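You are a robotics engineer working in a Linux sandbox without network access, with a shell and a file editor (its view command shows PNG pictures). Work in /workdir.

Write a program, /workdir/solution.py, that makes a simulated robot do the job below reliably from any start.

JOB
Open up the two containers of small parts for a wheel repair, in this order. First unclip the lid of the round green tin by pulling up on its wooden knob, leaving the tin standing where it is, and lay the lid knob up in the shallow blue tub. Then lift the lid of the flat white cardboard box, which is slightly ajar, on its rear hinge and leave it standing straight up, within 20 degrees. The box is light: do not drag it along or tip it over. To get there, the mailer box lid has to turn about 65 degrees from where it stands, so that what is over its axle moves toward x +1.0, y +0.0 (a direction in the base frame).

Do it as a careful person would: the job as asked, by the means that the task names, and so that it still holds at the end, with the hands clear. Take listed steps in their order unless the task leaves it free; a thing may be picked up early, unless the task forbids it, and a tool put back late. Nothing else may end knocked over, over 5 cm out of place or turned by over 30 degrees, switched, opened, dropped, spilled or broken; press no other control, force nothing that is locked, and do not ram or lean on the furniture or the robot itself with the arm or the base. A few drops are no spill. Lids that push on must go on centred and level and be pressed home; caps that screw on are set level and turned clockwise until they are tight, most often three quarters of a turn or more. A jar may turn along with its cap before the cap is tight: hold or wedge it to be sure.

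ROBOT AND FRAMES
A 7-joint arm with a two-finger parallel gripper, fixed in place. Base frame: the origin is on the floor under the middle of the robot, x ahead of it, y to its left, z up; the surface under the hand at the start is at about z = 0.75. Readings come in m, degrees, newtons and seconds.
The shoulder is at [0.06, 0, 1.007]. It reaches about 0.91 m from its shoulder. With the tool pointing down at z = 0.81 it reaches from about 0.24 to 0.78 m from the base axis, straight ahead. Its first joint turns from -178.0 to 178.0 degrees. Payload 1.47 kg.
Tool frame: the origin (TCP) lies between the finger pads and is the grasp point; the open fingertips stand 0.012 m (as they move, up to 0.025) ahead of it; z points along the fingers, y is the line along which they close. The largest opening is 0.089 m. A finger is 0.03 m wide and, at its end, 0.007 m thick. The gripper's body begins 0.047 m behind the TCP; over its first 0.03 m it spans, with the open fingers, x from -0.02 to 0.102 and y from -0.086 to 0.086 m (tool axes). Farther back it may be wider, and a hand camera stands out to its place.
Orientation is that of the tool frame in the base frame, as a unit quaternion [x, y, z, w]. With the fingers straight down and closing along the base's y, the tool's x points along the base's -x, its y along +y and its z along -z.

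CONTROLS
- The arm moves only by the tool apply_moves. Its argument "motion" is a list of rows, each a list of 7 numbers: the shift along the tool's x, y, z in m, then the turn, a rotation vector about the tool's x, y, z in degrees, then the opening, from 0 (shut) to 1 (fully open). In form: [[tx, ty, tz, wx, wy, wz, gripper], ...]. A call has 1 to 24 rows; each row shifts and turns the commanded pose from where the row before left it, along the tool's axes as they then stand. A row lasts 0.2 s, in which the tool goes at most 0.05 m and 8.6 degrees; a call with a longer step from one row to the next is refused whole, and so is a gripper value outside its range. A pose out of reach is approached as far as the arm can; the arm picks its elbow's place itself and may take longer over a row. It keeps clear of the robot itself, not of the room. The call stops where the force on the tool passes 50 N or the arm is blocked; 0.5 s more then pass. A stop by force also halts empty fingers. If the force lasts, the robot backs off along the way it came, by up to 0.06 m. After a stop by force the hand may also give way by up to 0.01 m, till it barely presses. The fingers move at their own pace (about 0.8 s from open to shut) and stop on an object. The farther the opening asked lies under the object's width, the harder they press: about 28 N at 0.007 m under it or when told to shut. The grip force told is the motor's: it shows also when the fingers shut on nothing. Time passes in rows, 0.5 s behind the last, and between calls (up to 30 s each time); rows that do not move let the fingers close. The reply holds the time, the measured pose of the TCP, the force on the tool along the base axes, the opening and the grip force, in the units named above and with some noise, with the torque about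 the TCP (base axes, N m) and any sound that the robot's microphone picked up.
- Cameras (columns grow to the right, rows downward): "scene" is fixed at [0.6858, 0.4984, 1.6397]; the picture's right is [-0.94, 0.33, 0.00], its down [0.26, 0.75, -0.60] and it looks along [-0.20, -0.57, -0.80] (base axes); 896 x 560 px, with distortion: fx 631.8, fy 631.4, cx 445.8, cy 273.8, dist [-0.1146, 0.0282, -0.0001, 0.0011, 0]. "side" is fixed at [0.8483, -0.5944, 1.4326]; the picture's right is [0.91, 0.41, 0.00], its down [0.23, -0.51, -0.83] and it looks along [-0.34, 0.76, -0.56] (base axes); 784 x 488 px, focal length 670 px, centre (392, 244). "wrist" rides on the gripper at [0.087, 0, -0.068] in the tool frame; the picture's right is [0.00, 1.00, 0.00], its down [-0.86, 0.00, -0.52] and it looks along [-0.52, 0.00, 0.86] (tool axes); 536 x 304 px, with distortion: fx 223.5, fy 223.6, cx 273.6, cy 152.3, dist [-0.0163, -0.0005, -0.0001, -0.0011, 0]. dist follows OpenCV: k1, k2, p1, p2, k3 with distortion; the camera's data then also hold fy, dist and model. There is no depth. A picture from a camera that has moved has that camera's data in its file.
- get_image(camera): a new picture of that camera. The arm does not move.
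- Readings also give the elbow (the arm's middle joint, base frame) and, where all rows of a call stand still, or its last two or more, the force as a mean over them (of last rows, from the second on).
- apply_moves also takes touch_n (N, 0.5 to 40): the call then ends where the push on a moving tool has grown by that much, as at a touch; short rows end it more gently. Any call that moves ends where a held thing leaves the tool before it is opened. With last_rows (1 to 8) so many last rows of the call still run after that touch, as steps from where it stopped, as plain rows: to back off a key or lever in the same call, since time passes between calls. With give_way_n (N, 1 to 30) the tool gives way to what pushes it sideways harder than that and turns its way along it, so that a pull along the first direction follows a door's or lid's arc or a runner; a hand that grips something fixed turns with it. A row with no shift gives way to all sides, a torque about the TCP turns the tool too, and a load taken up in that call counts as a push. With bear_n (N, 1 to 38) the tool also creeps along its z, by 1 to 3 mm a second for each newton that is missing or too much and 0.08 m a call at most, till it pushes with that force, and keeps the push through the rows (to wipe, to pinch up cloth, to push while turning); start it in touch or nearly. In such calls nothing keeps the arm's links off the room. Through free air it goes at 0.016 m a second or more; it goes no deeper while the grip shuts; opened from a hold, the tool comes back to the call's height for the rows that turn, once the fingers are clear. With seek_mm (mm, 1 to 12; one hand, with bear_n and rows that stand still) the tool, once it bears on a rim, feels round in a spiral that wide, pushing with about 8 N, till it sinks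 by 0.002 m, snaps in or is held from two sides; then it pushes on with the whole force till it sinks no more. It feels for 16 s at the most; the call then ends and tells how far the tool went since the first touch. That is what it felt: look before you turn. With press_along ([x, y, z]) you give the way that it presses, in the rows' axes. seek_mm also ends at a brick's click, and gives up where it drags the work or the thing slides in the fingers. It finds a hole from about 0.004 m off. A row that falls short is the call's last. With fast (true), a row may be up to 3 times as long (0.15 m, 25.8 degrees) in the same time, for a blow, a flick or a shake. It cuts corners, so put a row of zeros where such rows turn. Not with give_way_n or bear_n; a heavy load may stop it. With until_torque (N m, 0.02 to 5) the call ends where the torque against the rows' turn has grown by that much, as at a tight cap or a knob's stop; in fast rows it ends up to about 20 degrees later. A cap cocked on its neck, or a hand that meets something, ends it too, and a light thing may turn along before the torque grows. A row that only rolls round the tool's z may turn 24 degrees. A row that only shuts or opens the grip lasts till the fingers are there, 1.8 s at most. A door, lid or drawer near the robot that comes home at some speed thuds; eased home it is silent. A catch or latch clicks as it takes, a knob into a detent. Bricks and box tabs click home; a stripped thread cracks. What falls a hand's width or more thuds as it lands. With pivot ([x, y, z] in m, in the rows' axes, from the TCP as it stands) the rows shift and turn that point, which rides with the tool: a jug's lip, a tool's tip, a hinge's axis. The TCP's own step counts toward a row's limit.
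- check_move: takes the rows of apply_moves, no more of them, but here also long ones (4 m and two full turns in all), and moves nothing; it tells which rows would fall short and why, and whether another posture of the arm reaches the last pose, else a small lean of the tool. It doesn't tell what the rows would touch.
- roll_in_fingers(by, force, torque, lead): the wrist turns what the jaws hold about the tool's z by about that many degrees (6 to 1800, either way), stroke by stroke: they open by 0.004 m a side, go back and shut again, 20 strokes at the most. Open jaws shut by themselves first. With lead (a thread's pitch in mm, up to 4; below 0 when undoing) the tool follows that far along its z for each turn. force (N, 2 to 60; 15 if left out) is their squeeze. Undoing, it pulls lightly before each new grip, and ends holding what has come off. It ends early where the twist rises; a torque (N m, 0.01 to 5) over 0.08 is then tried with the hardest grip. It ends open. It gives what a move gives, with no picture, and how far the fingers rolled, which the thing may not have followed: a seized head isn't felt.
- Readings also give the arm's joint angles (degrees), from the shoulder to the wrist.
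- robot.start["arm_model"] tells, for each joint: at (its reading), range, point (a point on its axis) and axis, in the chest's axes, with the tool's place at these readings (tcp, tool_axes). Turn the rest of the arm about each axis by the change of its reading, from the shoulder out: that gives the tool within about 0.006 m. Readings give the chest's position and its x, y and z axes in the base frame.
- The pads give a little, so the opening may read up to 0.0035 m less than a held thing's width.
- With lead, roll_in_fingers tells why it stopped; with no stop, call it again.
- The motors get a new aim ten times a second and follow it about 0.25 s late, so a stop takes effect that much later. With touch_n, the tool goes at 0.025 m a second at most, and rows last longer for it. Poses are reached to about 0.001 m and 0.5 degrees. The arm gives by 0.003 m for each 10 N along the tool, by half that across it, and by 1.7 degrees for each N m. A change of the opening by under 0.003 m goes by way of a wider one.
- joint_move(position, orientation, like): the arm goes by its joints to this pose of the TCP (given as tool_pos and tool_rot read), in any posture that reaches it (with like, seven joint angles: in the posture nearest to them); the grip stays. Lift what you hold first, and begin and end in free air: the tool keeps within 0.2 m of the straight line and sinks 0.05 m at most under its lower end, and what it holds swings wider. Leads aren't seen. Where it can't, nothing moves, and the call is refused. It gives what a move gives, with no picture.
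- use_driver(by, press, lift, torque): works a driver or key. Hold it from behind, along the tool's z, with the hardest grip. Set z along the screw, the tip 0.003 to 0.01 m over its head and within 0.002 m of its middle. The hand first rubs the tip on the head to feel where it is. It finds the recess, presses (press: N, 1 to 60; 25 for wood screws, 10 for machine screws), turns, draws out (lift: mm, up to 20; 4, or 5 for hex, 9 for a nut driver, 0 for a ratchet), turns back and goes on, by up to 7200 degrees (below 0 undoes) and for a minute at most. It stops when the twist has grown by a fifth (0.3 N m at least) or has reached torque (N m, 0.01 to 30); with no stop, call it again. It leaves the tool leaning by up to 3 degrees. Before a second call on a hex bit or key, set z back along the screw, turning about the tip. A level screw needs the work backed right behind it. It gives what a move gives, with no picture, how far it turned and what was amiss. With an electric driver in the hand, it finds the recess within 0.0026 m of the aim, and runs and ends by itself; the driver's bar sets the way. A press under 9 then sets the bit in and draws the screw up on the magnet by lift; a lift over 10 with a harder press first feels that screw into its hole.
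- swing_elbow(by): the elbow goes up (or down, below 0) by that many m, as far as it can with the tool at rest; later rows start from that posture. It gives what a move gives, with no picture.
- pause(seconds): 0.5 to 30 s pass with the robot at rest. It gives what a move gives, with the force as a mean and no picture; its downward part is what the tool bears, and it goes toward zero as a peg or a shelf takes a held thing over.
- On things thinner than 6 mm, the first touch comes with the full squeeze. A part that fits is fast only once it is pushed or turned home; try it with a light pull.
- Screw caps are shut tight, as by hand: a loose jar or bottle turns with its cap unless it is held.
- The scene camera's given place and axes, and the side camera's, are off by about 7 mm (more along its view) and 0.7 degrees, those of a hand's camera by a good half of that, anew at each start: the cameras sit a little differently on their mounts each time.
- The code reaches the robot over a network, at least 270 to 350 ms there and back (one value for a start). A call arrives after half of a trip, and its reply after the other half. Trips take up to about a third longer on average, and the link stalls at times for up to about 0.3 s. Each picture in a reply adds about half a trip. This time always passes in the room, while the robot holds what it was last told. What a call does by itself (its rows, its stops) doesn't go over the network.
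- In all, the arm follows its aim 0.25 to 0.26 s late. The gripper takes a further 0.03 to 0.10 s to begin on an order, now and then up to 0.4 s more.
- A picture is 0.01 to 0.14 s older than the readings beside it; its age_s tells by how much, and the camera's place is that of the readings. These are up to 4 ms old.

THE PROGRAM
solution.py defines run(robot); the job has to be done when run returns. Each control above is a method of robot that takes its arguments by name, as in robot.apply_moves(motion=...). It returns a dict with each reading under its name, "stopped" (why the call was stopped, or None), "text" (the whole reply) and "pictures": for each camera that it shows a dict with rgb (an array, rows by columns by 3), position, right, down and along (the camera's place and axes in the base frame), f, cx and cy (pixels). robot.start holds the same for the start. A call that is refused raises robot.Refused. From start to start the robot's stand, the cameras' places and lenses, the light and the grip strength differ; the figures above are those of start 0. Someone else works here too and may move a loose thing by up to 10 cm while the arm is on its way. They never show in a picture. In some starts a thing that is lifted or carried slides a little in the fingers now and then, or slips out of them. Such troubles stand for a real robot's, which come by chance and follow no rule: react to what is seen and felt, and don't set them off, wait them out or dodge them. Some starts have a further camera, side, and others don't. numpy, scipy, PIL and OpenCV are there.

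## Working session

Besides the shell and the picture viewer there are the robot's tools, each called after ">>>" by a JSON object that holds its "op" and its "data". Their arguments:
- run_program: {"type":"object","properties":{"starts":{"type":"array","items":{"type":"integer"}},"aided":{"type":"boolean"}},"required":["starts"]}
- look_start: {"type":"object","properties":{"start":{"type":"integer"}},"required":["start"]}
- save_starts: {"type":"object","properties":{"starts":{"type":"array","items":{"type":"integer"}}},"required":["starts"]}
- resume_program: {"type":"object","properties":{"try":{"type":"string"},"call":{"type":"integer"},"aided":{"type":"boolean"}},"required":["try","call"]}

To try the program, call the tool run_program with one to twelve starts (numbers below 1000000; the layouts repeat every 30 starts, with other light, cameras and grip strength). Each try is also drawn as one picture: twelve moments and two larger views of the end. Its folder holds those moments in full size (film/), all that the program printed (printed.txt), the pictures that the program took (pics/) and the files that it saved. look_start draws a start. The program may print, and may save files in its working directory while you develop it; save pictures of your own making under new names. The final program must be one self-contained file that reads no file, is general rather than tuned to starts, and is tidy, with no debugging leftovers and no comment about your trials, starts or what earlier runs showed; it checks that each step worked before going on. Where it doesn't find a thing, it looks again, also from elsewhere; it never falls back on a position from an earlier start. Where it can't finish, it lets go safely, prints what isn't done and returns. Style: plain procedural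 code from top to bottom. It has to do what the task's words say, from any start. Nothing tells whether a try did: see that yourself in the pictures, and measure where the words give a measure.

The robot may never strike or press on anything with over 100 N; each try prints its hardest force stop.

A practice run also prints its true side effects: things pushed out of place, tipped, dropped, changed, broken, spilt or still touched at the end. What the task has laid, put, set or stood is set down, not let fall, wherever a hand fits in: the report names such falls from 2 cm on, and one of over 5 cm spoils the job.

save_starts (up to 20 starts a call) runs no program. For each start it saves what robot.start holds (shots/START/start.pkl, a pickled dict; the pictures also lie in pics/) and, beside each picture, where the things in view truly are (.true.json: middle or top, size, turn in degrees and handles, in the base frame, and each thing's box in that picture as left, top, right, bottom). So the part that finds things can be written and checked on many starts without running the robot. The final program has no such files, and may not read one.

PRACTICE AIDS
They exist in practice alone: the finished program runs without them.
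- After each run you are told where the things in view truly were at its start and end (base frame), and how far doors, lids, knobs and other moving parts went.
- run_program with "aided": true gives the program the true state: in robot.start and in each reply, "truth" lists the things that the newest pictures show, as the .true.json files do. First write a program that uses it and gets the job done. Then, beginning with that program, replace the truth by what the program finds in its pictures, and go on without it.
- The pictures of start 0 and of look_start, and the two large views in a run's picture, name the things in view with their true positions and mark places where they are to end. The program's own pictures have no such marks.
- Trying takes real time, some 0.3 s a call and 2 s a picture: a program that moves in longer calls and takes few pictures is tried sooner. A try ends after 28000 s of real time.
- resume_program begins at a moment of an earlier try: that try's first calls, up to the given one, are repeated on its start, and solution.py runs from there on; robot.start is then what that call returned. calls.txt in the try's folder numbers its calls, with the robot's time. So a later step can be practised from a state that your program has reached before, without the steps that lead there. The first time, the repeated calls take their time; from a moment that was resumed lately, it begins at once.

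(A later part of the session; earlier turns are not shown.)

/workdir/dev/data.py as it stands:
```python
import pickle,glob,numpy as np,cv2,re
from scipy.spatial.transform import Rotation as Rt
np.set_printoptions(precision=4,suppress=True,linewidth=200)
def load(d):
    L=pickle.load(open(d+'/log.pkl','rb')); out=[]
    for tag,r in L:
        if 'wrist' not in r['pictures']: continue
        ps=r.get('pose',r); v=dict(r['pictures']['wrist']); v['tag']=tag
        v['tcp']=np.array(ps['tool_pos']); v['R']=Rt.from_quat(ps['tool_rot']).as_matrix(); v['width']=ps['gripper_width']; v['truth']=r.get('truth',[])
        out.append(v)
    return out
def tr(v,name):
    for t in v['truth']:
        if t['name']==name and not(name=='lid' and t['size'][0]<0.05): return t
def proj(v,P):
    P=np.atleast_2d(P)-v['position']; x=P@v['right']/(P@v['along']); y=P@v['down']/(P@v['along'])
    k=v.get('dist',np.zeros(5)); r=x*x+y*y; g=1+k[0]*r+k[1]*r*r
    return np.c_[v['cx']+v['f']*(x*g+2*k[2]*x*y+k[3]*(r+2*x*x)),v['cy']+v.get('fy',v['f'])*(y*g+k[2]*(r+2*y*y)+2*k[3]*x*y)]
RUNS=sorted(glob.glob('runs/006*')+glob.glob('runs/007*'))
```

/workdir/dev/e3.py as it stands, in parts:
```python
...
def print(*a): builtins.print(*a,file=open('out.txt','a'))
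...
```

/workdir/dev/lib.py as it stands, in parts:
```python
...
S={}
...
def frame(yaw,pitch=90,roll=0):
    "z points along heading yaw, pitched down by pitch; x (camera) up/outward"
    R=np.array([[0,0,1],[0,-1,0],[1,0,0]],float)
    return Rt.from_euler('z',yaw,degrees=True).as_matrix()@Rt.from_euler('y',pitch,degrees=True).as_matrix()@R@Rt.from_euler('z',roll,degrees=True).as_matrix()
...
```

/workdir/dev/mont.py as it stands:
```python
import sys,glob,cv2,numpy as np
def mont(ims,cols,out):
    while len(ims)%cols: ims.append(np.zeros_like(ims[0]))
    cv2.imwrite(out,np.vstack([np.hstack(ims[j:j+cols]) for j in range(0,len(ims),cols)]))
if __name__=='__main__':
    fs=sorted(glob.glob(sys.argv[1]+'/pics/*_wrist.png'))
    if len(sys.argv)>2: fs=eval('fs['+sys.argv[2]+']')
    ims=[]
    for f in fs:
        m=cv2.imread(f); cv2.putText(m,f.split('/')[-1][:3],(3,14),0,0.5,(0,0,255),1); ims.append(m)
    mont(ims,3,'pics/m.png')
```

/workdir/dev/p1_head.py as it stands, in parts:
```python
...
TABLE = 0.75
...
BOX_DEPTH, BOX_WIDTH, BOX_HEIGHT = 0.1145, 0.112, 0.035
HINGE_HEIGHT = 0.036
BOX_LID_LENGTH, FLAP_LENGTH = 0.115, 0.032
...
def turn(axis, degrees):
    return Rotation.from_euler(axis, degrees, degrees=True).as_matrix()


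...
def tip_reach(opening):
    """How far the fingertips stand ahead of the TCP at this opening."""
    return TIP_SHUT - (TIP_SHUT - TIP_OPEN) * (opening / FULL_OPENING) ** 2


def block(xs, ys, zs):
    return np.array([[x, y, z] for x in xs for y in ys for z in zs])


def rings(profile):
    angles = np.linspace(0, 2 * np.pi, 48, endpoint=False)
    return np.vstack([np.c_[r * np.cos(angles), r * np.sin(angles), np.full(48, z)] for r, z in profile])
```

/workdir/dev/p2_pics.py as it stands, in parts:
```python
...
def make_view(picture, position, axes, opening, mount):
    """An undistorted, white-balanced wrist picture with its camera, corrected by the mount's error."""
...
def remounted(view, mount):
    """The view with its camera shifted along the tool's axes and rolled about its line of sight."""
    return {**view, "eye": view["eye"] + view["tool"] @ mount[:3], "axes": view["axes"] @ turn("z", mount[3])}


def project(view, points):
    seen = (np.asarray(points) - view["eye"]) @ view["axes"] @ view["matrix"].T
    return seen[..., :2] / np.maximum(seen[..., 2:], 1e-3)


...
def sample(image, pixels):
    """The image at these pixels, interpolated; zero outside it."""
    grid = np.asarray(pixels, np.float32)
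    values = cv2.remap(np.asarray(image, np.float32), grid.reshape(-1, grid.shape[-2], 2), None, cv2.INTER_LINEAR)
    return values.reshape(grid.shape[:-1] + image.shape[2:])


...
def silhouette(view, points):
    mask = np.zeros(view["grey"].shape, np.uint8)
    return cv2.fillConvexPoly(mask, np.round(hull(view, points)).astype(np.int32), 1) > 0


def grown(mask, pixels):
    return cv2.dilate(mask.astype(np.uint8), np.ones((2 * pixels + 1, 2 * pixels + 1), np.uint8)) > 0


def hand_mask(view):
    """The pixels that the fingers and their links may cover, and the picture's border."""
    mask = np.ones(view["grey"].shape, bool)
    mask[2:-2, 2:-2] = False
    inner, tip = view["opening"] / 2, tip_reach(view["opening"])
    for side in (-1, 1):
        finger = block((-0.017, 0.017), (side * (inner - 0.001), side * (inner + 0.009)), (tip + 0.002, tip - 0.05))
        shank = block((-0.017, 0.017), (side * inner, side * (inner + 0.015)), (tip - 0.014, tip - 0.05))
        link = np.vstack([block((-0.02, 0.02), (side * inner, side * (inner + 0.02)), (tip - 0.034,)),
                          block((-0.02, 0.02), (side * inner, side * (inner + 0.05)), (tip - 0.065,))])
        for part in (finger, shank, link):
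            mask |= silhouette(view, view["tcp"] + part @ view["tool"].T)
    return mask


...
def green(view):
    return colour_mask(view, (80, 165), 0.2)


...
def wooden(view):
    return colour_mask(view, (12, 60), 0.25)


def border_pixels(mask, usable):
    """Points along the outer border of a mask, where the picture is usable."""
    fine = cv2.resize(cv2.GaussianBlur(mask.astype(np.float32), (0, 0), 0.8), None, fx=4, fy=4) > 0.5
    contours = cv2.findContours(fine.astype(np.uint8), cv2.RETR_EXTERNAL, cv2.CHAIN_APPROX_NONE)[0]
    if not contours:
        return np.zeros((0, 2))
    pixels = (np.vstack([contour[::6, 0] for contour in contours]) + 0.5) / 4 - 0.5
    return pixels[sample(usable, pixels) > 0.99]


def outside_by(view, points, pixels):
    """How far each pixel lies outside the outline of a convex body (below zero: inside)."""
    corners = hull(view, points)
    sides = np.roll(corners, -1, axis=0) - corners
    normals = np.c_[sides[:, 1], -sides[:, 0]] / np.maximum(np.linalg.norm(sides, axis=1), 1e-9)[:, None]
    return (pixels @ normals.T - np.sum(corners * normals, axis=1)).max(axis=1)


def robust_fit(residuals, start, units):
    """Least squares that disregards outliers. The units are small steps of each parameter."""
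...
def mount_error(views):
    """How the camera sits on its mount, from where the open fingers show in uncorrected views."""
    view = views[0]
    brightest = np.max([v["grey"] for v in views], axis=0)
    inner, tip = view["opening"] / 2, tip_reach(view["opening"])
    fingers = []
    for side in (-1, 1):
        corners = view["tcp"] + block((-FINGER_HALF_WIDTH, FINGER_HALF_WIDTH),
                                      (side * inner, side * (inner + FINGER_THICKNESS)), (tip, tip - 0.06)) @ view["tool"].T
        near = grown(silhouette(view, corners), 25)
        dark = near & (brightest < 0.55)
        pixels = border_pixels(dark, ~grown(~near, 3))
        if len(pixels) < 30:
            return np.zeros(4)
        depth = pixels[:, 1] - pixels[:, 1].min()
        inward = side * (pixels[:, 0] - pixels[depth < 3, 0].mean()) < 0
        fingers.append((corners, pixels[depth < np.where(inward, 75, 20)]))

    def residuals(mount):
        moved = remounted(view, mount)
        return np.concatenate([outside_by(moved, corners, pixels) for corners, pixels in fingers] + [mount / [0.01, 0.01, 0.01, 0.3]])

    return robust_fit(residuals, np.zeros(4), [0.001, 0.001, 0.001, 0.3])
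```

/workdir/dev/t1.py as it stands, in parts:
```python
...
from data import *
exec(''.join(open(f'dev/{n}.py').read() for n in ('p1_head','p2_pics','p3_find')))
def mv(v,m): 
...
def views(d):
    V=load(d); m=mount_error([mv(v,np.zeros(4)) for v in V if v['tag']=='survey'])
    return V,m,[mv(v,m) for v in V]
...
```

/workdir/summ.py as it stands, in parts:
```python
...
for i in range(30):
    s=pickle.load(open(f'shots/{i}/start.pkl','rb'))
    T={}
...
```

View /workdir/pics/m.png

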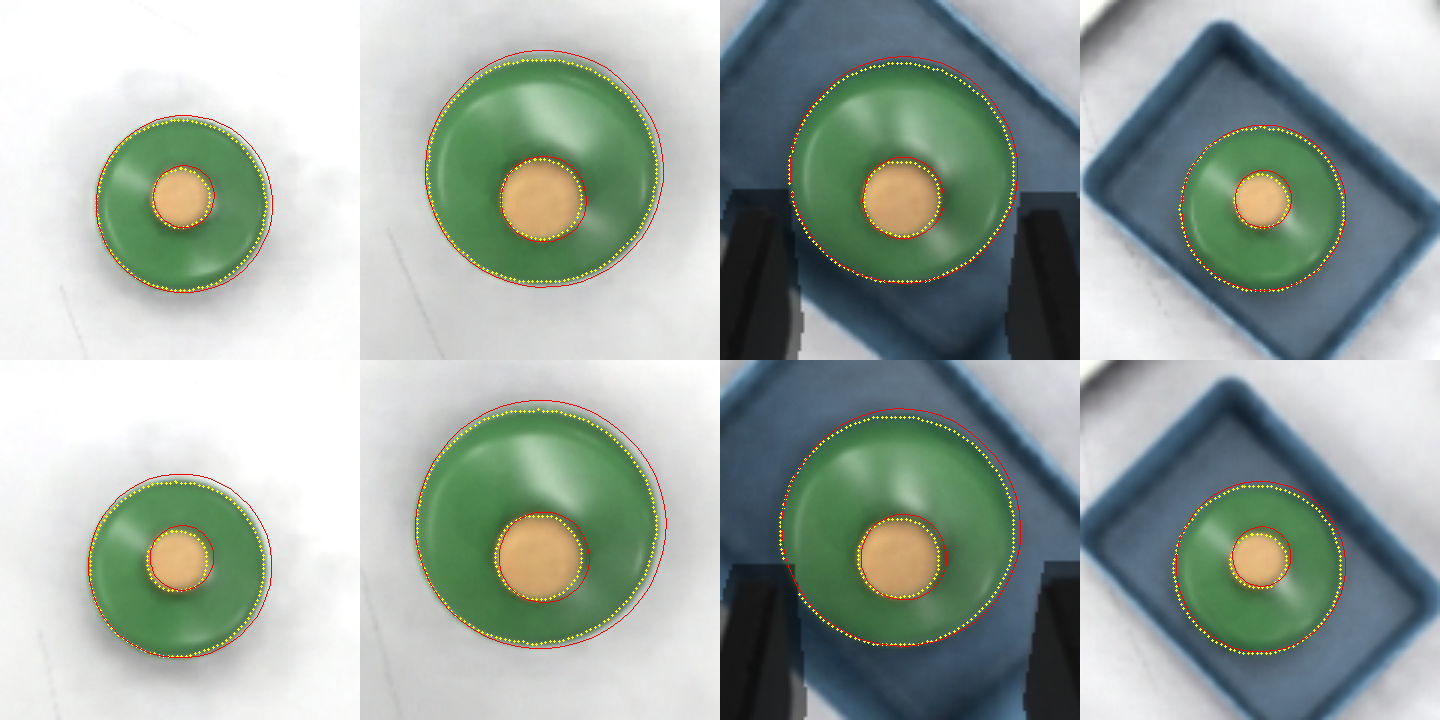

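```bash
cd /workdir; python3 - <<'E'
s=open('dev/p2_pics.py').read()
a=s.index("def border_pixels"); b=s.index("def outside_by")
s=s[:a]+'''def strongest_edge(image, pixels, normals, reach):
    """The sharpest change within reach of each pixel along its normal: where it lies and how strong it is."""
    offsets = np.arange(-reach - 1, reach + 1.01, 0.25)
    profiles = sample(image, pixels[:, None] + offsets[:, None] * normals[:, None]).reshape(len(pixels), len(offsets), -1)
    slopes = np.linalg.norm(profiles[:, 8:] - profiles[:, :-8], axis=2) / 2
    best = slopes.argmax(axis=1)
    inner = (best > 0) & (best < slopes.shape[1] - 1)
    return pixels + offsets[4:-4][best][:, None] * normals, slopes.max(axis=1) * inner


def border_pixels(image, mask, usable):
    """Points of the picture's edge along the outer border of a mask, where the picture is usable."""
    soft = cv2.GaussianBlur(mask.astype(np.float32), (0, 0), 1.5)
    contours = cv2.findContours((soft > 0.5).astype(np.uint8), cv2.RETR_EXTERNAL, cv2.CHAIN_APPROX_NONE)[0]
    pixels = np.array([(x, y) for contour in contours for x, y in contour[:, 0] if usable[y, x]], float).reshape(-1, 2)
    if not len(pixels):
        return pixels
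    normals = sample(np.dstack(np.gradient(soft)[::-1]), pixels)
    normals /= np.maximum(np.linalg.norm(normals, axis=1), 1e-6)[:, None]
    edge, strength = strongest_edge(image, pixels, normals, 3)
    return edge[strength > 0]


'''+s[b:]
s=s.replace("border_pixels(dark,","border_pixels(brightest, dark,")
open('dev/p2_pics.py','w').write(s)
s=open('dev/p3_find.py').read()
s=s.replace("border_pixels(",'border_pixels(view["rgb"], ')
open('dev/p3_find.py','w').write(s)
E
cat > dev/p4_box.py <<'E'

# ---------------------------------------------------------------- the box

def box_to_base(box, points):
    """A box is (x, y, heading, lid angle, height of the bench under it), with x and y under its hinge's middle."""
    return np.asarray(points) @ turn("z", box[2]).T + [box[0], box[1], box[4]]


def lid_point(angle, along, below, y=0.0):
    """A point of the box's lid in the box's frame: so far from the hinge and so far under the lid's face."""
    c, s = np.cos(np.radians(angle)), np.sin(np.radians(angle))
    return np.array([-along * c - below * s, y, HINGE_HEIGHT + along * s - below * c])


def box_faces(angle):
    """The four walls, the lid and its flap, each as four corners in order."""
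    half = BOX_WIDTH / 2
    plan = [(0, -half), (0, half), (-BOX_DEPTH, half), (-BOX_DEPTH, -half)]
    walls = [[(*a, 0), (*b, 0), (*b, BOX_HEIGHT), (*a, BOX_HEIGHT)] for a, b in zip(plan, plan[1:] + plan[:1])]
    lid = [lid_point(angle, along, 0, y) for along, y in [(0, half), (0, -half), (BOX_LID_LENGTH, -half), (BOX_LID_LENGTH, half)]]
    flap = [lid_point(angle, BOX_LID_LENGTH, below, y)
            for below, y in [(0, half), (0, -FLAP_SHORT_END), (FLAP_LENGTH, -FLAP_SHORT_END), (FLAP_LENGTH, half)]]
    return np.array(walls + [lid, flap], float)


def box_edges(angle, spacing):
    """Points along the box's edges, and the way the edge runs at each, in the box's frame."""
    faces = box_faces(angle)
    edges = [(face[i], face[(i + 1) % 4]) for face in faces[:4] for i in range(3)]
    edges = edges[:2] + edges[3:] + [(face[i], face[(i + 1) % 4]) for face, sides in zip(faces[4:], [range(4), range(1, 4)]) for i in sides]
    points, ways = [], []
    for a, b in edges:
        count = max(2, round(np.linalg.norm(b - a) / spacing))
        points.append(a + (np.arange(count)[:, None] + 0.5) / count * (b - a))
        ways.append(np.tile((b - a) / np.linalg.norm(b - a), (count, 1)))
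    return np.vstack(points), np.vstack(ways)


def in_sight(box, points, eye):
    """Which of these points of the box are not hidden from the eye by the box itself."""
    eye = turn("z", box[2]).T @ (eye - box_to_base(box, np.zeros(3)))
    on_wall = points[:, 2] < BOX_HEIGHT - 0.001
    points = points + 0.02 * on_wall[:, None] * (points - [-BOX_DEPTH / 2, 0, 0]) * [1, 1, 0]
    seen = np.ones(len(points), bool)
    for face in box_faces(box[3]):
        sides = np.array([face[1] - face[0], face[3] - face[0]])
        normal = np.cross(*sides)
        share = ((face[0] - points) @ normal) / ((eye - points) @ normal + 1e-15)
        hit = (points + share[:, None] * (eye - points) - face[0]) @ sides.T / np.sum(sides ** 2, axis=1)
        seen &= ~((share > 0.001) & (share < 1) & np.all((hit > -0.01) & (hit < 1.01), axis=1))
    return seen


def edge_normals(view, points, ways):
    runs = project(view, points + 0.001 * ways) - project(view, points)
    return runs[..., ::-1] * [1, -1] / np.maximum(np.linalg.norm(runs, axis=-1, keepdims=True), 1e-9)


def edge_field(view, blur):
    """For each pixel the direction of its edge as a doubled angle, faint or strong alike, and whether it is unlike card."""
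    smooth = cv2.GaussianBlur(np.log(view["grey"] + 0.05), (0, 0), 1.0)
    gy, gx = np.gradient(smooth)
    weight = view["clear"] / (gx ** 2 + gy ** 2 + 0.012 ** 2)
    unlike = ((np.ptp(view["rgb"], axis=2) > 0.16) | (view["grey"] < 0.4)) & view["clear"]
    return cv2.GaussianBlur(np.dstack([(gx ** 2 - gy ** 2) * weight, 2 * gx * gy * weight, unlike]).astype(np.float32), (0, 0), blur)


def box_scores(view, field, box, shifts):
    """How well the picture's edges agree with the box, for each of these level shifts of it."""
    points, ways = box_edges(box[3], 0.012)
    seen = in_sight(box, points, view["eye"])
    points, ways = box_to_base(box, points[seen]), ways[seen] @ turn("z", box[2]).T
    nx, ny = edge_normals(view, points, ways).T
    found = sample(field, project(view, points + shifts[:, None]))
    agreement = (found[..., 0] * (nx ** 2 - ny ** 2) + found[..., 1] * 2 * nx * ny).mean(axis=1)
    card = [lid_point(box[3], BOX_LID_LENGTH * along, 0, BOX_WIDTH * y) for along in (0.3, 0.6, 0.9) for y in (-0.4, -0.15, 0.15, 0.4)]
    return agreement - sample(field, project(view, box_to_base(box, card) + shifts[:, None]))[..., 2].mean(axis=1)


def search_box(views, places, headings, angles):
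    """The box near any of these places that agrees best with the pictures."""
    fields = [edge_field(view, 1.5) for view in views]
    offsets = np.arange(-0.027, 0.028, 0.006)
    shifts = block(offsets, offsets, (0,))
    best_score, best = -np.inf, None
    for x, y in places:
        middle = np.array([x - BOX_DEPTH / 2, y, TABLE])
        seeing = [(view, field) for view, field in zip(views, fields) if in_picture(view, middle)]
        for heading, angle in [(h, a) for h in headings for a in angles] if seeing else []:
            box = np.array([x, y, heading, angle, TABLE])
            scores = sum(box_scores(view, field, box, shifts) for view, field in seeing) / np.sqrt(len(seeing))
            if scores.max() > best_score:
                best_score, best = scores.max(), box + np.append(shifts[scores.argmax()], [0, 0])
    return best


def in_picture(view, point):
    u, v = project(view, point)
    return 0 < u < view["grey"].shape[1] and 0 < v < view["grey"].shape[0]


def fit_box(views, box):
    """The box drawn onto the nearest edges in the pictures, and the least share of its edges that a picture confirms."""
    images = [cv2.GaussianBlur(view["grey"], (0, 0), 0.8) for view in views]
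    for reach in (6, 4, 2.5, 2.5):
        points, ways = box_edges(box[3], 0.004)
        matches = []
        for view, image in zip(views, images):
            places = box_to_base(box, points)
            pixels, normals = project(view, places), edge_normals(view, places, ways @ turn("z", box[2]).T)
            seen = in_sight(box, points, view["eye"]) & (sample(grown(~view["clear"], 4) == 0, pixels) > 0.99)
            if seen.sum() > 20:
                edge, strength = strongest_edge(image, pixels[seen], normals[seen], reach)
                matches.append((view, seen, edge, normals[seen], np.clip(strength / 0.012 - 0.25, 0, 1)))
        if not matches:
            return box, 0.0

        def misses(trial):
            places = box_to_base(trial, box_edges(trial[3], 0.004)[0])
            return [np.sum((project(view, places[seen]) - edge) * normals, axis=1) for view, seen, edge, normals, _ in matches]

        weights = np.concatenate([match[4] for match in matches])
        box = robust_fit(lambda b: np.append(np.concatenate(misses(b)) * weights, (b[4] - TABLE) / 0.001), box,
                         [0.001, 0.001, 1, 1, 0.001])
    return box, min(np.mean((np.abs(miss) < 1.5) & (match[4] > 0.1)) for miss, match in zip(misses(box), matches))

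E
sed -i 's/^BOX_LID_LENGTH, FLAP_LENGTH = .*/&\nFLAP_SHORT_END = 0.051/' dev/p1_head.py
sed -i "s/'p3_find')/'p3_find','p4_box')/" dev/t1.py
cat > dev/t3.py <<'E'
exec(open('dev/t1.py').read().split("if __name__")[0])
from mont import mont
def true_box(w):
    t=tr(w,'mailer box lid'); a=t['axis']; return np.array([t['pivot'][0],t['centre'][1],np.degrees(np.arctan2(-a[0],a[1])),t['now'],0.75])
def draw(w,b,sc=3,r=80):
    pts,_=box_edges(b[3],0.004); px=project(w,box_to_base(b,pts[in_sight(b,pts,w['eye'])]))
    c=((px.min(0)+px.max(0))/2).astype(int); r=int(np.ptp(px,axis=0).max()/2+15)
    im=(np.clip(w['rgb']*0.9,0,1)*255).astype(np.uint8)[...,::-1]
    sc=520/(2*r); M=np.array([[sc,0,260-sc*c[0]],[0,sc,260-sc*c[1]]])
    im=cv2.warpAffine(im,M,(520,520),flags=cv2.INTER_CUBIC)[60:460]
    im=np.ascontiguousarray(im)
    for p in (px-c)*sc+[260,200]: cv2.circle(im,(int(round(p[0])),int(round(p[1]))),1,(0,0,255),-1)
    return im
U=np.array([1e3,1e3,1,1,1e3])
PL=[(x,y) for x in np.arange(0.45,1.05,0.06) for y in np.arange(-0.6,0.61,0.06)]
if __name__=='__main__':
  ims=[]
  for d in RUNS:
    V,m,W=views(d); tb=true_box(W[2]); t0=time.time()
    b=search_box(W[1:4],PL,range(-30,31,10),[25]); t1=time.time()-t0
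    B=[w for w in W if w['tag']=='box']; pre=[w for w in W if w['tag']=='pre']; O=[w for w in W if w['tag']=='open']
    print(d,round(t1,1),((b-tb)*U).round(0),end=' ')
    b,q=fit_box(W[2:4],b); print(((b-tb)*U).round(1),round(q,2),end=' ')
    b,q=fit_box(B+pre,b); print(((b-tb)*U).round(1),round(q,2),end=' ')
    o=search_box(O,[b[:2]],[b[2]],range(10,135,5)); o,q=fit_box(O,o); print(((o-true_box(O[0]))*U).round(1),round(q,2))
    if d==RUNS[1]: ims+=[draw(w,b) for w in B+pre]+[draw(w,o) for w in O]
  mont(ims,3,'pics/m.png')
E
python3 dev/t1.py | grep lid; python3 dev/t3.py
```

```text
  lid [ 0.7 -1.5 -4.4] [-0.6  0.3] 1.0  lid [ 1.7 -0.8 -2. ] [-0.2  0.3] 0.96  placed [ 0.7 -1.3 -1. ] [ 0.4 -0.4] 0.91
  lid [-0.4 -1.3 -3.9] [-0.5  0.3] 1.0  lid [ 0.1 -1.2 -3.3] [-0.3  0.5] 1.0  placed [ 0.3 -1.1 -2.3] [-0.1 -0. ] 0.92
  lid [-2.1 -0.4 -6.1] [-0.6  0.5] 1.0  lid [-0.9  0.3 -3.2] [-0.3  0.5] 0.95  placed [-0.9 -0.2 -2.8] [-0.1  0.5] 0.9
  lid [-2.4 -0.5 -6.6] [-0.9  0.4] 1.0  lid [-1.6  0.2 -4.5] [-0.6  0.5] 0.97  placed [-1.8 -0.4 -3.4] [-0.4  0.3] 0.9
  lid [-1.2 -1.2 -4.1] [-0.3  0. ] 1.0  lid [-0.4 -0.7 -2.5] [-0.1  0.4] 0.99  placed [-0.9 -0.1 -1.6] [ 0.2 -0.1] 0.91
  lid [-0.2  0.3 -5.5] [-0.1  0.2] 1.0  lid [ 0.7  1.  -3.5] [-0.2  0.5] 0.99  placed [ 0.7  1.2 -3.1] [0.1 0.8] 0.92
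  lid [-2.2 -0.9 -6. ] [-0.4  1. ] 1.0  lid [-1.4 -0.2 -4.1] [-0.4  1. ] 0.96  placed [-2.1 -0.9 -3.5] [-0.1  1.2] 0.88
  lid [-0.4  0.7 -7. ] [-0.4  0.3] 1.0  lid [ 0.6  1.5 -4.6] [-0.3  0.2] 0.96  placed [ 0.5  1.5 -3.2] [-0.3  0.4] 0.89
  lid [-3.1 -0.9 -5.5] [-0.7  0.3] 1.0  lid [-2.6 -0.4 -4.2] [-0.7  0.6] 1.0  placed [-2.3 -1.  -2.8] [-0.5  0.8] 0.9
runs/006_start2 3.4 [ 2. -0.  0.  0.  0.] [ 1.3  0.7  0.5 -1.7  2.6] 0.63 [ 1.5 -1.2 -0.1 -0.6 -0.1] 0.6 [ 2.6 -1.1  0.4 -1.1 -2.7] 0.64
runs/007_start17 3.5 [ 0. -4.  0.  0.  0.] [ 1.2 -0.5  0.3 -2.4  0.9] 0.69 [ 0.9 -1.2 -0.  -0.4 -1.4] 0.59 [-0.  -1.5 -0.2 -0.9 -3.1] 0.62
runs/007_start20 3.5 [ 0. -2.  0.  0.  0.] [ 4.4  2.5  1.2 -5.   1.1] 0.66 [ 0.8 -0.2 -0.2 -0.6 -0.7] 0.61 [ 1.1  0.3 -0.1 -0.7 -5. ] 0.63
runs/007_start3 3.3 [-4. -4.  0.  0.  0.] [-1.2 -0.2 -0.  -1.5 -0.2] 0.62 [ 0.6 -0.5 -0.3 -0.4 -1.6] 0.58 [ 0.9  0.2 -0.7 -0.9 -4.4] 0.62
runs/007_start31 3.2 [ 0. -4.  0.  0.  0.] [ 1.7 -0.2  0.2 -2.2  1.2] 0.72 [ 1.1 -1.3 -0.2 -0.7 -0.6] 0.56 [ 1.8 -0.7 -0.2 -1.3 -2.9] 0.55
runs/007_start4 3.2 [0. 4. 0. 0. 0.] [ 3.1  1.6  0.3 -1.5 -3.7] 0.62 [ 2.3  0.4  0.  -1.1 -0.3] 0.52 [ 1.8  0.3  0.4 -1.7 -1.8] 0.7
runs/007_start42 3.3 [-6.  4.  0.  0.  0.] [-2.5  1.2  0.1  0.4 -5.1] 0.57 [ 0.6  0.1 -0.1 -0.6 -1.9] 0.59 [ 0.   0.3  0.3 -1.3 -2.9] 0.58
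runs/007_start5 3.3 [0. 2. 0. 0. 0.] [ 3.   2.9  0.6 -2.6 -1.2] 0.64 [ 2.   0.7  0.  -0.6 -1.2] 0.56 [ 2.5  0.6  0.3 -0.5 -5.2] 0.6
runs/007_start53 3.6 [-4.  2.  0.  0.  0.] [-3.5  1.6  0.3 -1.8  0.4] 0.67 [-0.5  0.4  0.1 -0.4 -1.6] 0.5 [ 1.  -0.   0.1 -2.4  0.4] 0.6
```

View /workdir/pics/m.png

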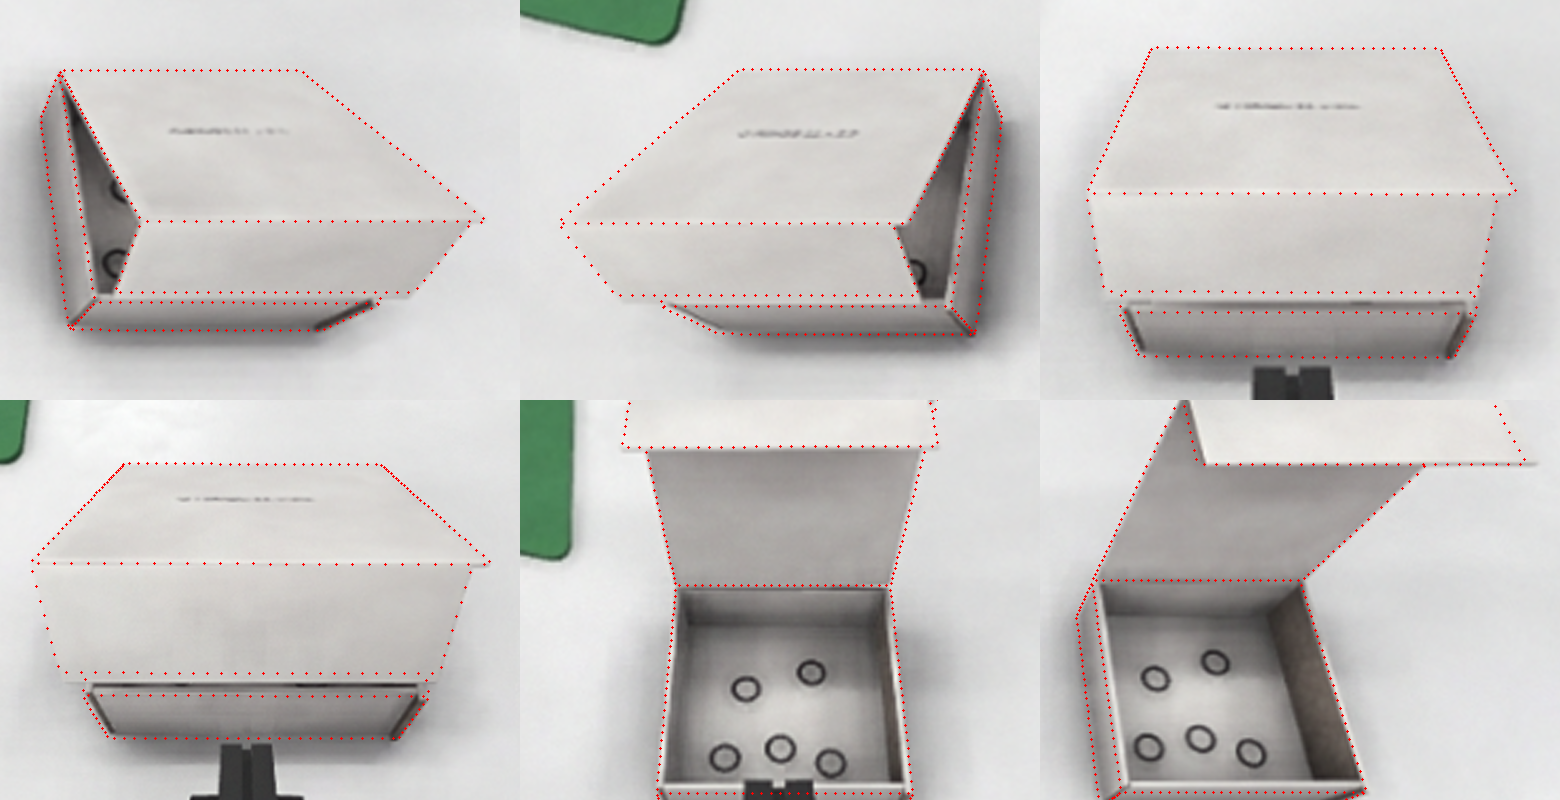

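```bash
cd /workdir; cat > dev/t4.py <<'E'
exec(open('dev/t3.py').read().split("\nif __name__")[0])
M=[]
for i in range(30):
    s=pickle.load(open(f'shots/{i}/start.pkl','rb'))
    M.append(mount_error([make_view(s['pictures']['wrist'],np.array(s['tool_pos']),Rt.from_quat(s['tool_rot']).as_matrix(),s['gripper_width'],np.zeros(4))]))
M=np.array(M)*[1e3,1e3,1e3,1]; print('mean mount',M.mean(0),np.median(M,0),M.std(0))
# joint fit: mount bias + dims
names=['BOX_DEPTH','BOX_WIDTH','BOX_HEIGHT','HINGE_HEIGHT','BOX_LID_LENGTH','FLAP_LENGTH','FLAP_SHORT_END']
FLAP_LENGTH=0.035
G=globals(); x=np.array([G[n] for n in names]+[0,0,0,0.0355,0.011])
Ws=[];Ls=[]
for d in RUNS:
    V,m,W=views(d); Ws+=[w for w in W if w['tag'] in('box','pre','open')]
    for view in W:
        if view['tag'] in('tin1','tin2','placed0','placed'):
            place=np.array(tr(view,'lid')['handles'][0]); knob=wooden(view)&silhouette(view, place + rings([(0.022, 0.0)]))
            Ls.append((view,place,border_pixels(view['rgb'],knob,view['clear'])[::2],border_pixels(view['rgb'],green(view)&silhouette(view, place + rings([(0.055, -0.02)])),view['clear']&~grown(knob,3))[::3]))
import inspect
def edges_fixed(a):
    sv=[G[n] for n in names]; return box_edges(a,0.004)
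src=open('dev/p4_box.py').read(); exec(src[src.index('def box_edges'):src.index('def in_sight')].replace('max(2, round(np.linalg.norm(b - a) / spacing))','(28 if np.linalg.norm(b-a)>0.07 else 8)'))
def setx(x):
    for n,v in zip(names,x): G[n]=v
for it,reach in enumerate((4,3,2.5)):
    setx(x); Ms=[]
    for w in Ws:
        v=remounted(w,np.append(x[7:10],0)); b=true_box(w); pts,ways=box_edges(b[3],0); pl=box_to_base(b,pts); px=project(v,pl); n=edge_normals(v,pl,ways)
        seen=in_sight(b,pts,v['eye'])&(sample(grown(~v['clear'],4)==0,px)>.99)
        e,s=strongest_edge(cv2.GaussianBlur(v['grey'],(0,0),.8),px[seen],n[seen],reach); Ms.append((w,b,seen,e,n[seen],np.clip(s/.012-.25,0,1)))
    def res(x):
        setx(x); mm=np.append(x[7:10],0)
        r=[np.sum((project(remounted(w,mm),box_to_base(b,box_edges(b[3],0)[0][seen]))-e)*n,axis=1)*s for w,b,seen,e,n,s in Ms]
        for v,pl,a,b in Ls:
            v=remounted(v,mm); r+=[outside_by(v,pl+rings(KNOB_RINGS)*[x[11]/.011,x[11]/.011,1],a),outside_by(v,pl+rings(LID_RINGS)*[x[10]/.0355,x[10]/.0355,1],b)]
        return np.concatenate(r)
    x=robust_fit(res,x,[.001]*len(x)); print((x*1e3).round(2),np.median(abs(res(x))))
E
time python3 dev/t4.py
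```

```text
mean mount [-6.7417  2.0587 -4.3065  0.4869] [-2.6652  0.7385 -5.4856  0.0035] [21.4307 10.3562 24.888   5.9826]
[114.3  111.25  39.39  36.72 114.95  35.95  51.82   1.54   0.17  -1.88  35.18  10.33] 0.7729528237872056
[114.34 111.75  42.5   36.98 115.07  35.91  51.9    2.     0.16  -2.47  35.31  10.37] 0.7039614379905537
[114.27 111.95  43.63  37.14 115.16  35.9   51.94   2.2    0.17  -2.76  35.37  10.39] 0.6322220667394188
real	0m19.544s
user	0m23.189s
sys	0m0.529s
```

```bash
cd /workdir; cat > dev/t5.py <<'E'
exec(open('dev/t3.py').read().split("\nif __name__")[0])
F=[]
for d in RUNS:
    V,m,W=views(d); m=m+[.0022,.0002,-.0028,0]; S=[mv(v,m) for v in V if v['tag']=='survey']; view=S[0]
    br=np.max([v['grey'] for v in S],axis=0)
    for side in(-1,1):
        inner=view['opening']/2
        c=view['tcp']+block((-.015,.015),(side*inner,side*(inner+.006)),(.012,-.05))@view['tool'].T
        near=grown(silhouette(view,c),25); px=border_pixels(br,near&(br<.55),~grown(~near,3)); dep=px[:,1]-px[:,1].min()
        inw=side*(px[:,0]-px[dep<3,0].mean())<0
        F.append((view,side,px[dep<np.where(inw,75,20)]))
    print(view['opening'],(m*1e3).round(1))
def res(x): return np.concatenate([outside_by(v,v['tcp']+block((-x[0],x[1]),(s*(v['opening']/2+x[2]),s*(v['opening']/2+x[3])),(x[4],-.05))@v['tool'].T,px) for v,s,px in F])
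x=robust_fit(res,[.015,.015,0,.006,.012],[.001]*5); print(x*1e3,np.median(abs(res(x))))
x=robust_fit(lambda x:res([.015,.015,*x]),[0,.006,.012],[.001]*3); print(x*1e3,np.median(abs(res([.015,.015,*x]))))
E
time python3 dev/t5.py
```

```text
0.0891 [   0.5    1.    -4.4 -147.4]
0.0889 [-0.4 -0.7 -2.7 71.7]
0.0888 [   8.5    0.6  -13.6 -173. ]
0.0888 [  2.5  -5.1  -2.1 374.8]
0.0889 [  -1.5   -1.2   -2.8 -224.4]
0.0887 [ -5.1  -0.8  -2.2 250.3]
0.0888 [  5.3   0.5  -4.2 -89.1]
0.0887 [   0.8    3.9    4.9 -303. ]
0.089 [ -1.4  -3.4  -8.1 145.2]
[11.8814 17.0354 -0.5133  7.0398  8.5272] 0.37957539959441533
[ 0.8368  8.5374 10.8879] 0.40157628955563496
real	0m3.118s
user	0m3.362s
sys	0m0.206s
```

```bash
cd /workdir; sed -i 's/^FINGER_THICKNESS = .*/FINGER_THICKNESS = 0.007\nPAD_GIVE = 0.001/; s/^BOX_LID_LENGTH, FLAP_LENGTH = .*/BOX_LID_LENGTH, FLAP_LENGTH = 0.115, 0.036/; s/^FLAP_SHORT_END = .*/FLAP_SHORT_END = 0.052/; s/^HINGE_HEIGHT = .*/HINGE_HEIGHT = 0.037/' dev/p1_head.py
python3 - <<'E'
s=open('dev/p2_pics.py').read()
s=s.replace('''    inner, tip = view["opening"] / 2, tip_reach(view["opening"])
    fingers''','''    inner, tip = view["opening"] / 2 + PAD_GIVE, tip_reach(view["opening"])
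    fingers''')
open('dev/p2_pics.py','w').write(s)
s=open('dev/t4.py').read()
a=s.index('M=[]');b=s.index('# joint'); s=s[:a]+s[b:]
s=s.replace("FLAP_LENGTH=0.035\n","").replace("(4,3,2.5)","(2.5,2,2)")
open('dev/t4.py','w').write(s)
E
python3 dev/t4.py; python3 dev/t1.py | grep lid; python3 dev/t3.py
```

```text
[114.94 111.53  38.22  36.87 115.02  35.98  51.81  -0.32   0.08  -0.32  35.27  10.35] 0.592385660699358
[115.05 111.63  39.99  36.71 115.    35.92  51.8   -0.41   0.14  -0.24  35.25  10.34] 0.5266722143662078
[115.12 111.66  41.05  36.74 115.01  35.9   51.82  -0.36   0.18  -0.32  35.26  10.34] 0.5158595518115882
  lid [ 1.6 -0.7 -2. ] [-0.6  0.3] 1.0  lid [ 2.4 -0.1  0. ] [-0.3  0.3] 0.97  placed [ 1.3 -0.5  1.1] [ 0.5 -0.5] 0.91
  lid [ 0.6 -0.5 -1.5] [-0.5  0.3] 1.0  lid [ 0.9 -0.5 -1.2] [-0.3  0.4] 1.0  placed [ 0.9 -0.3 -0.2] [ 0.  -0.2] 0.93
  lid [-0.8  0.3 -3.4] [-0.6  0.5] 1.0  lid [ 0.2  0.9 -1. ] [-0.4  0.5] 0.96  placed [-0.1  0.5 -0.4] [0.1 0.2] 0.9
  lid [-1.4  0.6 -4.1] [-0.9  0.4] 1.0  lid [-0.8  1.1 -2.4] [-0.6  0.4] 0.98  placed [-1.1  0.7 -1.2] [-0.3  0.1] 0.91
  lid [-0.2 -0.4 -1.7] [-0.3  0. ] 1.0  lid [ 0.5 -0.1 -0.5] [-0.1  0.3] 1.0  placed [-0.2  0.6  0.6] [ 0.3 -0.3] 0.9
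  lid [ 0.8  1.  -3.1] [-0.1  0.2] 1.0  lid [ 1.6  1.6 -1.4] [-0.2  0.4] 0.99  placed [ 1.6  2.  -0.8] [0.3 0.7] 0.93
  lid [-1.  -0.1 -3.5] [-0.4  1. ] 1.0  lid [-0.4  0.4 -1.9] [-0.4  1. ] 0.98  placed [-1.3 -0.  -1.2] [0. 1.] 0.88
  lid [ 1.   1.6 -4.7] [-0.4  0.3] 1.0  lid [ 1.8  2.3 -2.7] [-0.2  0.2] 0.97  placed [ 1.5  2.5 -1.2] [-0.2  0.2] 0.9
  lid [-2.1  0.  -3. ] [-0.7  0.3] 1.0  lid [-1.8  0.5 -2. ] [-0.7  0.5] 1.0  placed [-1.6 -0.1 -0.6] [-0.4  0.6] 0.9
runs/006_start2 3.4 [ 2. -0.  0.  0.  0.] [ 3.2 -0.1 -0.1 -1.1  2.8] 0.66 [ 1.8 -1.6 -0.3 -0.6  0.8] 0.49 [ 1.9 -1.1  0.2  0.4 -1.5] 0.78
runs/007_start17 3.3 [0. 2. 0. 0. 0.] [ 3.8 -0.5  0.1 -1.4  1.1] 0.73 [ 0.9 -1.3 -0.2 -0.3 -0.1] 0.68 [-1.  -1.6 -0.1  0.5 -0.9] 0.65
runs/007_start20 3.2 [ 0. -2.  0.  0.  0.] [ 7.1  1.8  0.9 -4.6  2.9] 0.69 [ 0.7 -0.4 -0.3 -0.5  1. ] 0.69 [-0.1 -0.  -0.2  0.2 -0.7] 0.66
runs/007_start3 3.0 [-4.  2.  0.  0.  0.] [ 0.6 -0.2 -0.4 -0.9  0.4] 0.67 [ 0.6 -0.2 -0.3 -0.4 -0.1] 0.63 [ 0.2  0.1 -0.6  0.4 -1.7] 0.7
runs/007_start31 3.0 [ 0. -4.  0.  0.  0.] [ 4.  -1.1 -0.2 -1.1  0.9] 0.78 [ 1.  -1.6 -0.5 -0.7  0.8] 0.66 [ 0.8 -1.1 -0.5 -0.1 -0.6] 0.7
runs/007_start4 3.1 [6. 4. 0. 0. 0.] [ 8.6  2.9  1.2 -3.7 -0.1] 0.68 [ 2.1  0.2 -0.2 -1.   1.1] 0.64 [ 0.9  0.1  0.4 -0.5  0.8] 0.66
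runs/007_start42 3.2 [0. 4. 0. 0. 0.] [ 2.6  3.7  1.5 -3.1  0.4] 0.72 [ 1.  -0.2 -0.5 -0.4 -0.7] 0.66 [-0.2  0.1 -0.   0.2 -1.8] 0.58
runs/007_start5 3.2 [0. 2. 0. 0. 0.] [ 6.4  1.5 -0.2 -1.3 -2.6] 0.66 [ 2.5  0.3 -0.2 -0.7  0.3] 0.64 [ 1.9  0.3  0.2  0.4 -1.6] 0.64
runs/007_start53 3.2 [-4.  2.  0.  0.  0.] [-1.3  1.6  0.1 -1.   0.6] 0.68 [-0.3  0.5 -0.1 -0.3 -0.2] 0.6 [ 0.2  0.5  0.3 -2.4  2.6] 0.73
```

View /workdir/pics/m.png

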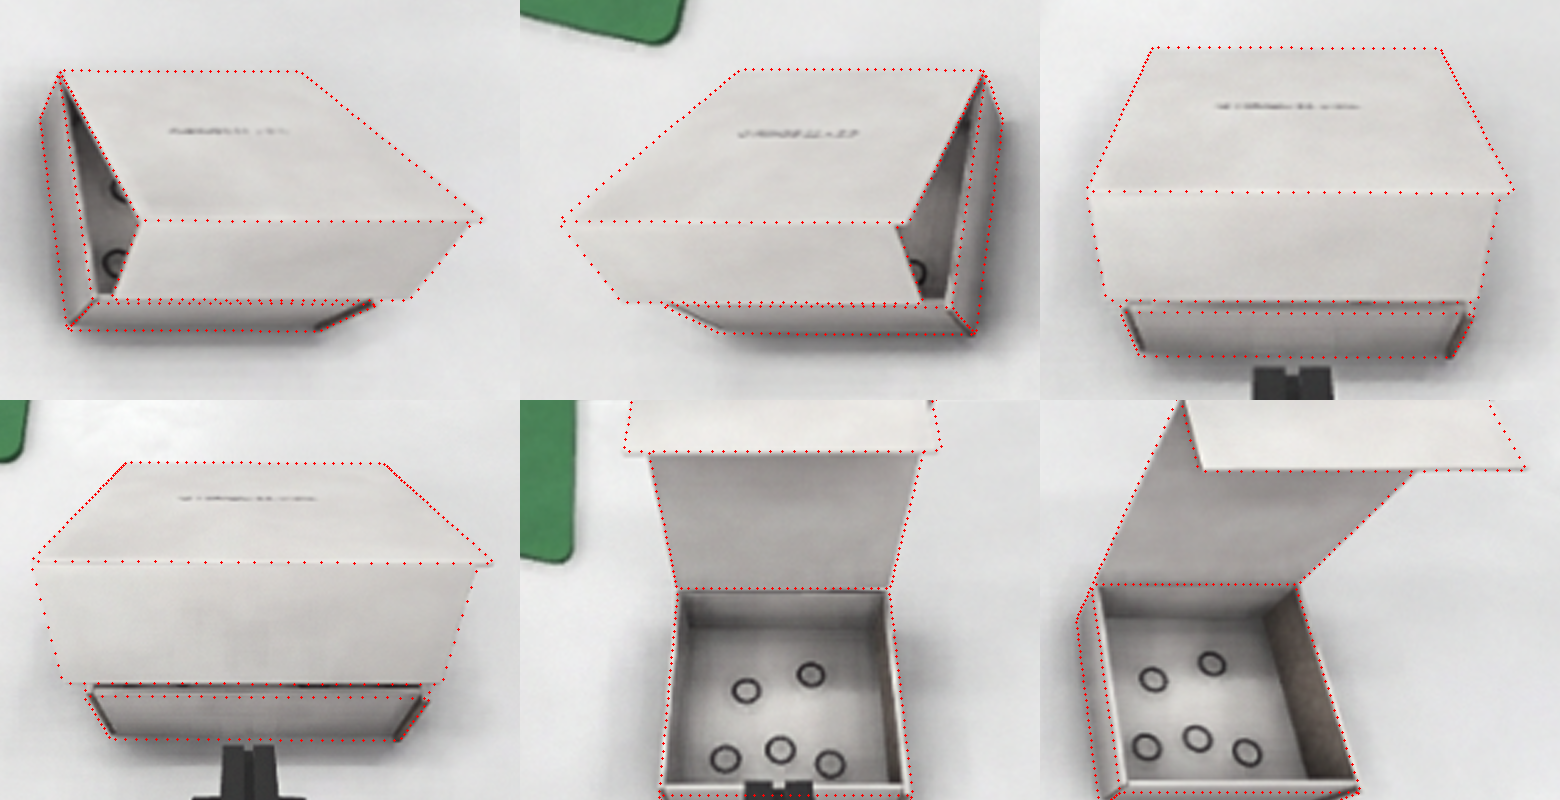

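```bash
cd /workdir; python3 - <<'E'
import sys; sys.path.insert(0,'dev')
from data import *
from mont import mont
ims=[]
for i in (1,5,19):
    s=pickle.load(open(f'shots/{i}/start.pkl','rb')); v=s['pictures']['scene']; p=np.array(s['tool_pos']); R=Rt.from_quat(s['tool_rot']).as_matrix()
    c=proj(v,p+R@[0,0,-0.07])[0]; sc=2.4
    M=np.array([[sc,0,260-sc*c[0]],[0,sc,230-sc*c[1]]]); im=cv2.warpAffine(v['rgb'][...,::-1].copy(),M,(520,460),flags=cv2.INTER_CUBIC)
    f=lambda q:tuple(map(int,(proj(v,p+R@q)[0]-c)*sc+[260,230]))
    for x in np.arange(-0.1,0.121,0.02): cv2.line(im,f([x,0,0.02]),f([x,0,-0.16]),(0,0,255) if abs(x)<1e-6 else (0,200,0),1)
    for z in np.arange(-0.16,0.021,0.02): cv2.line(im,f([-.1,0,z]),f([.12,0,z]),(0,0,255) if abs(z)<1e-6 else (0,200,0),1)
    ims.append(im)
mont(ims,3,'pics/m.png')
E
```

```text
(no output)
```

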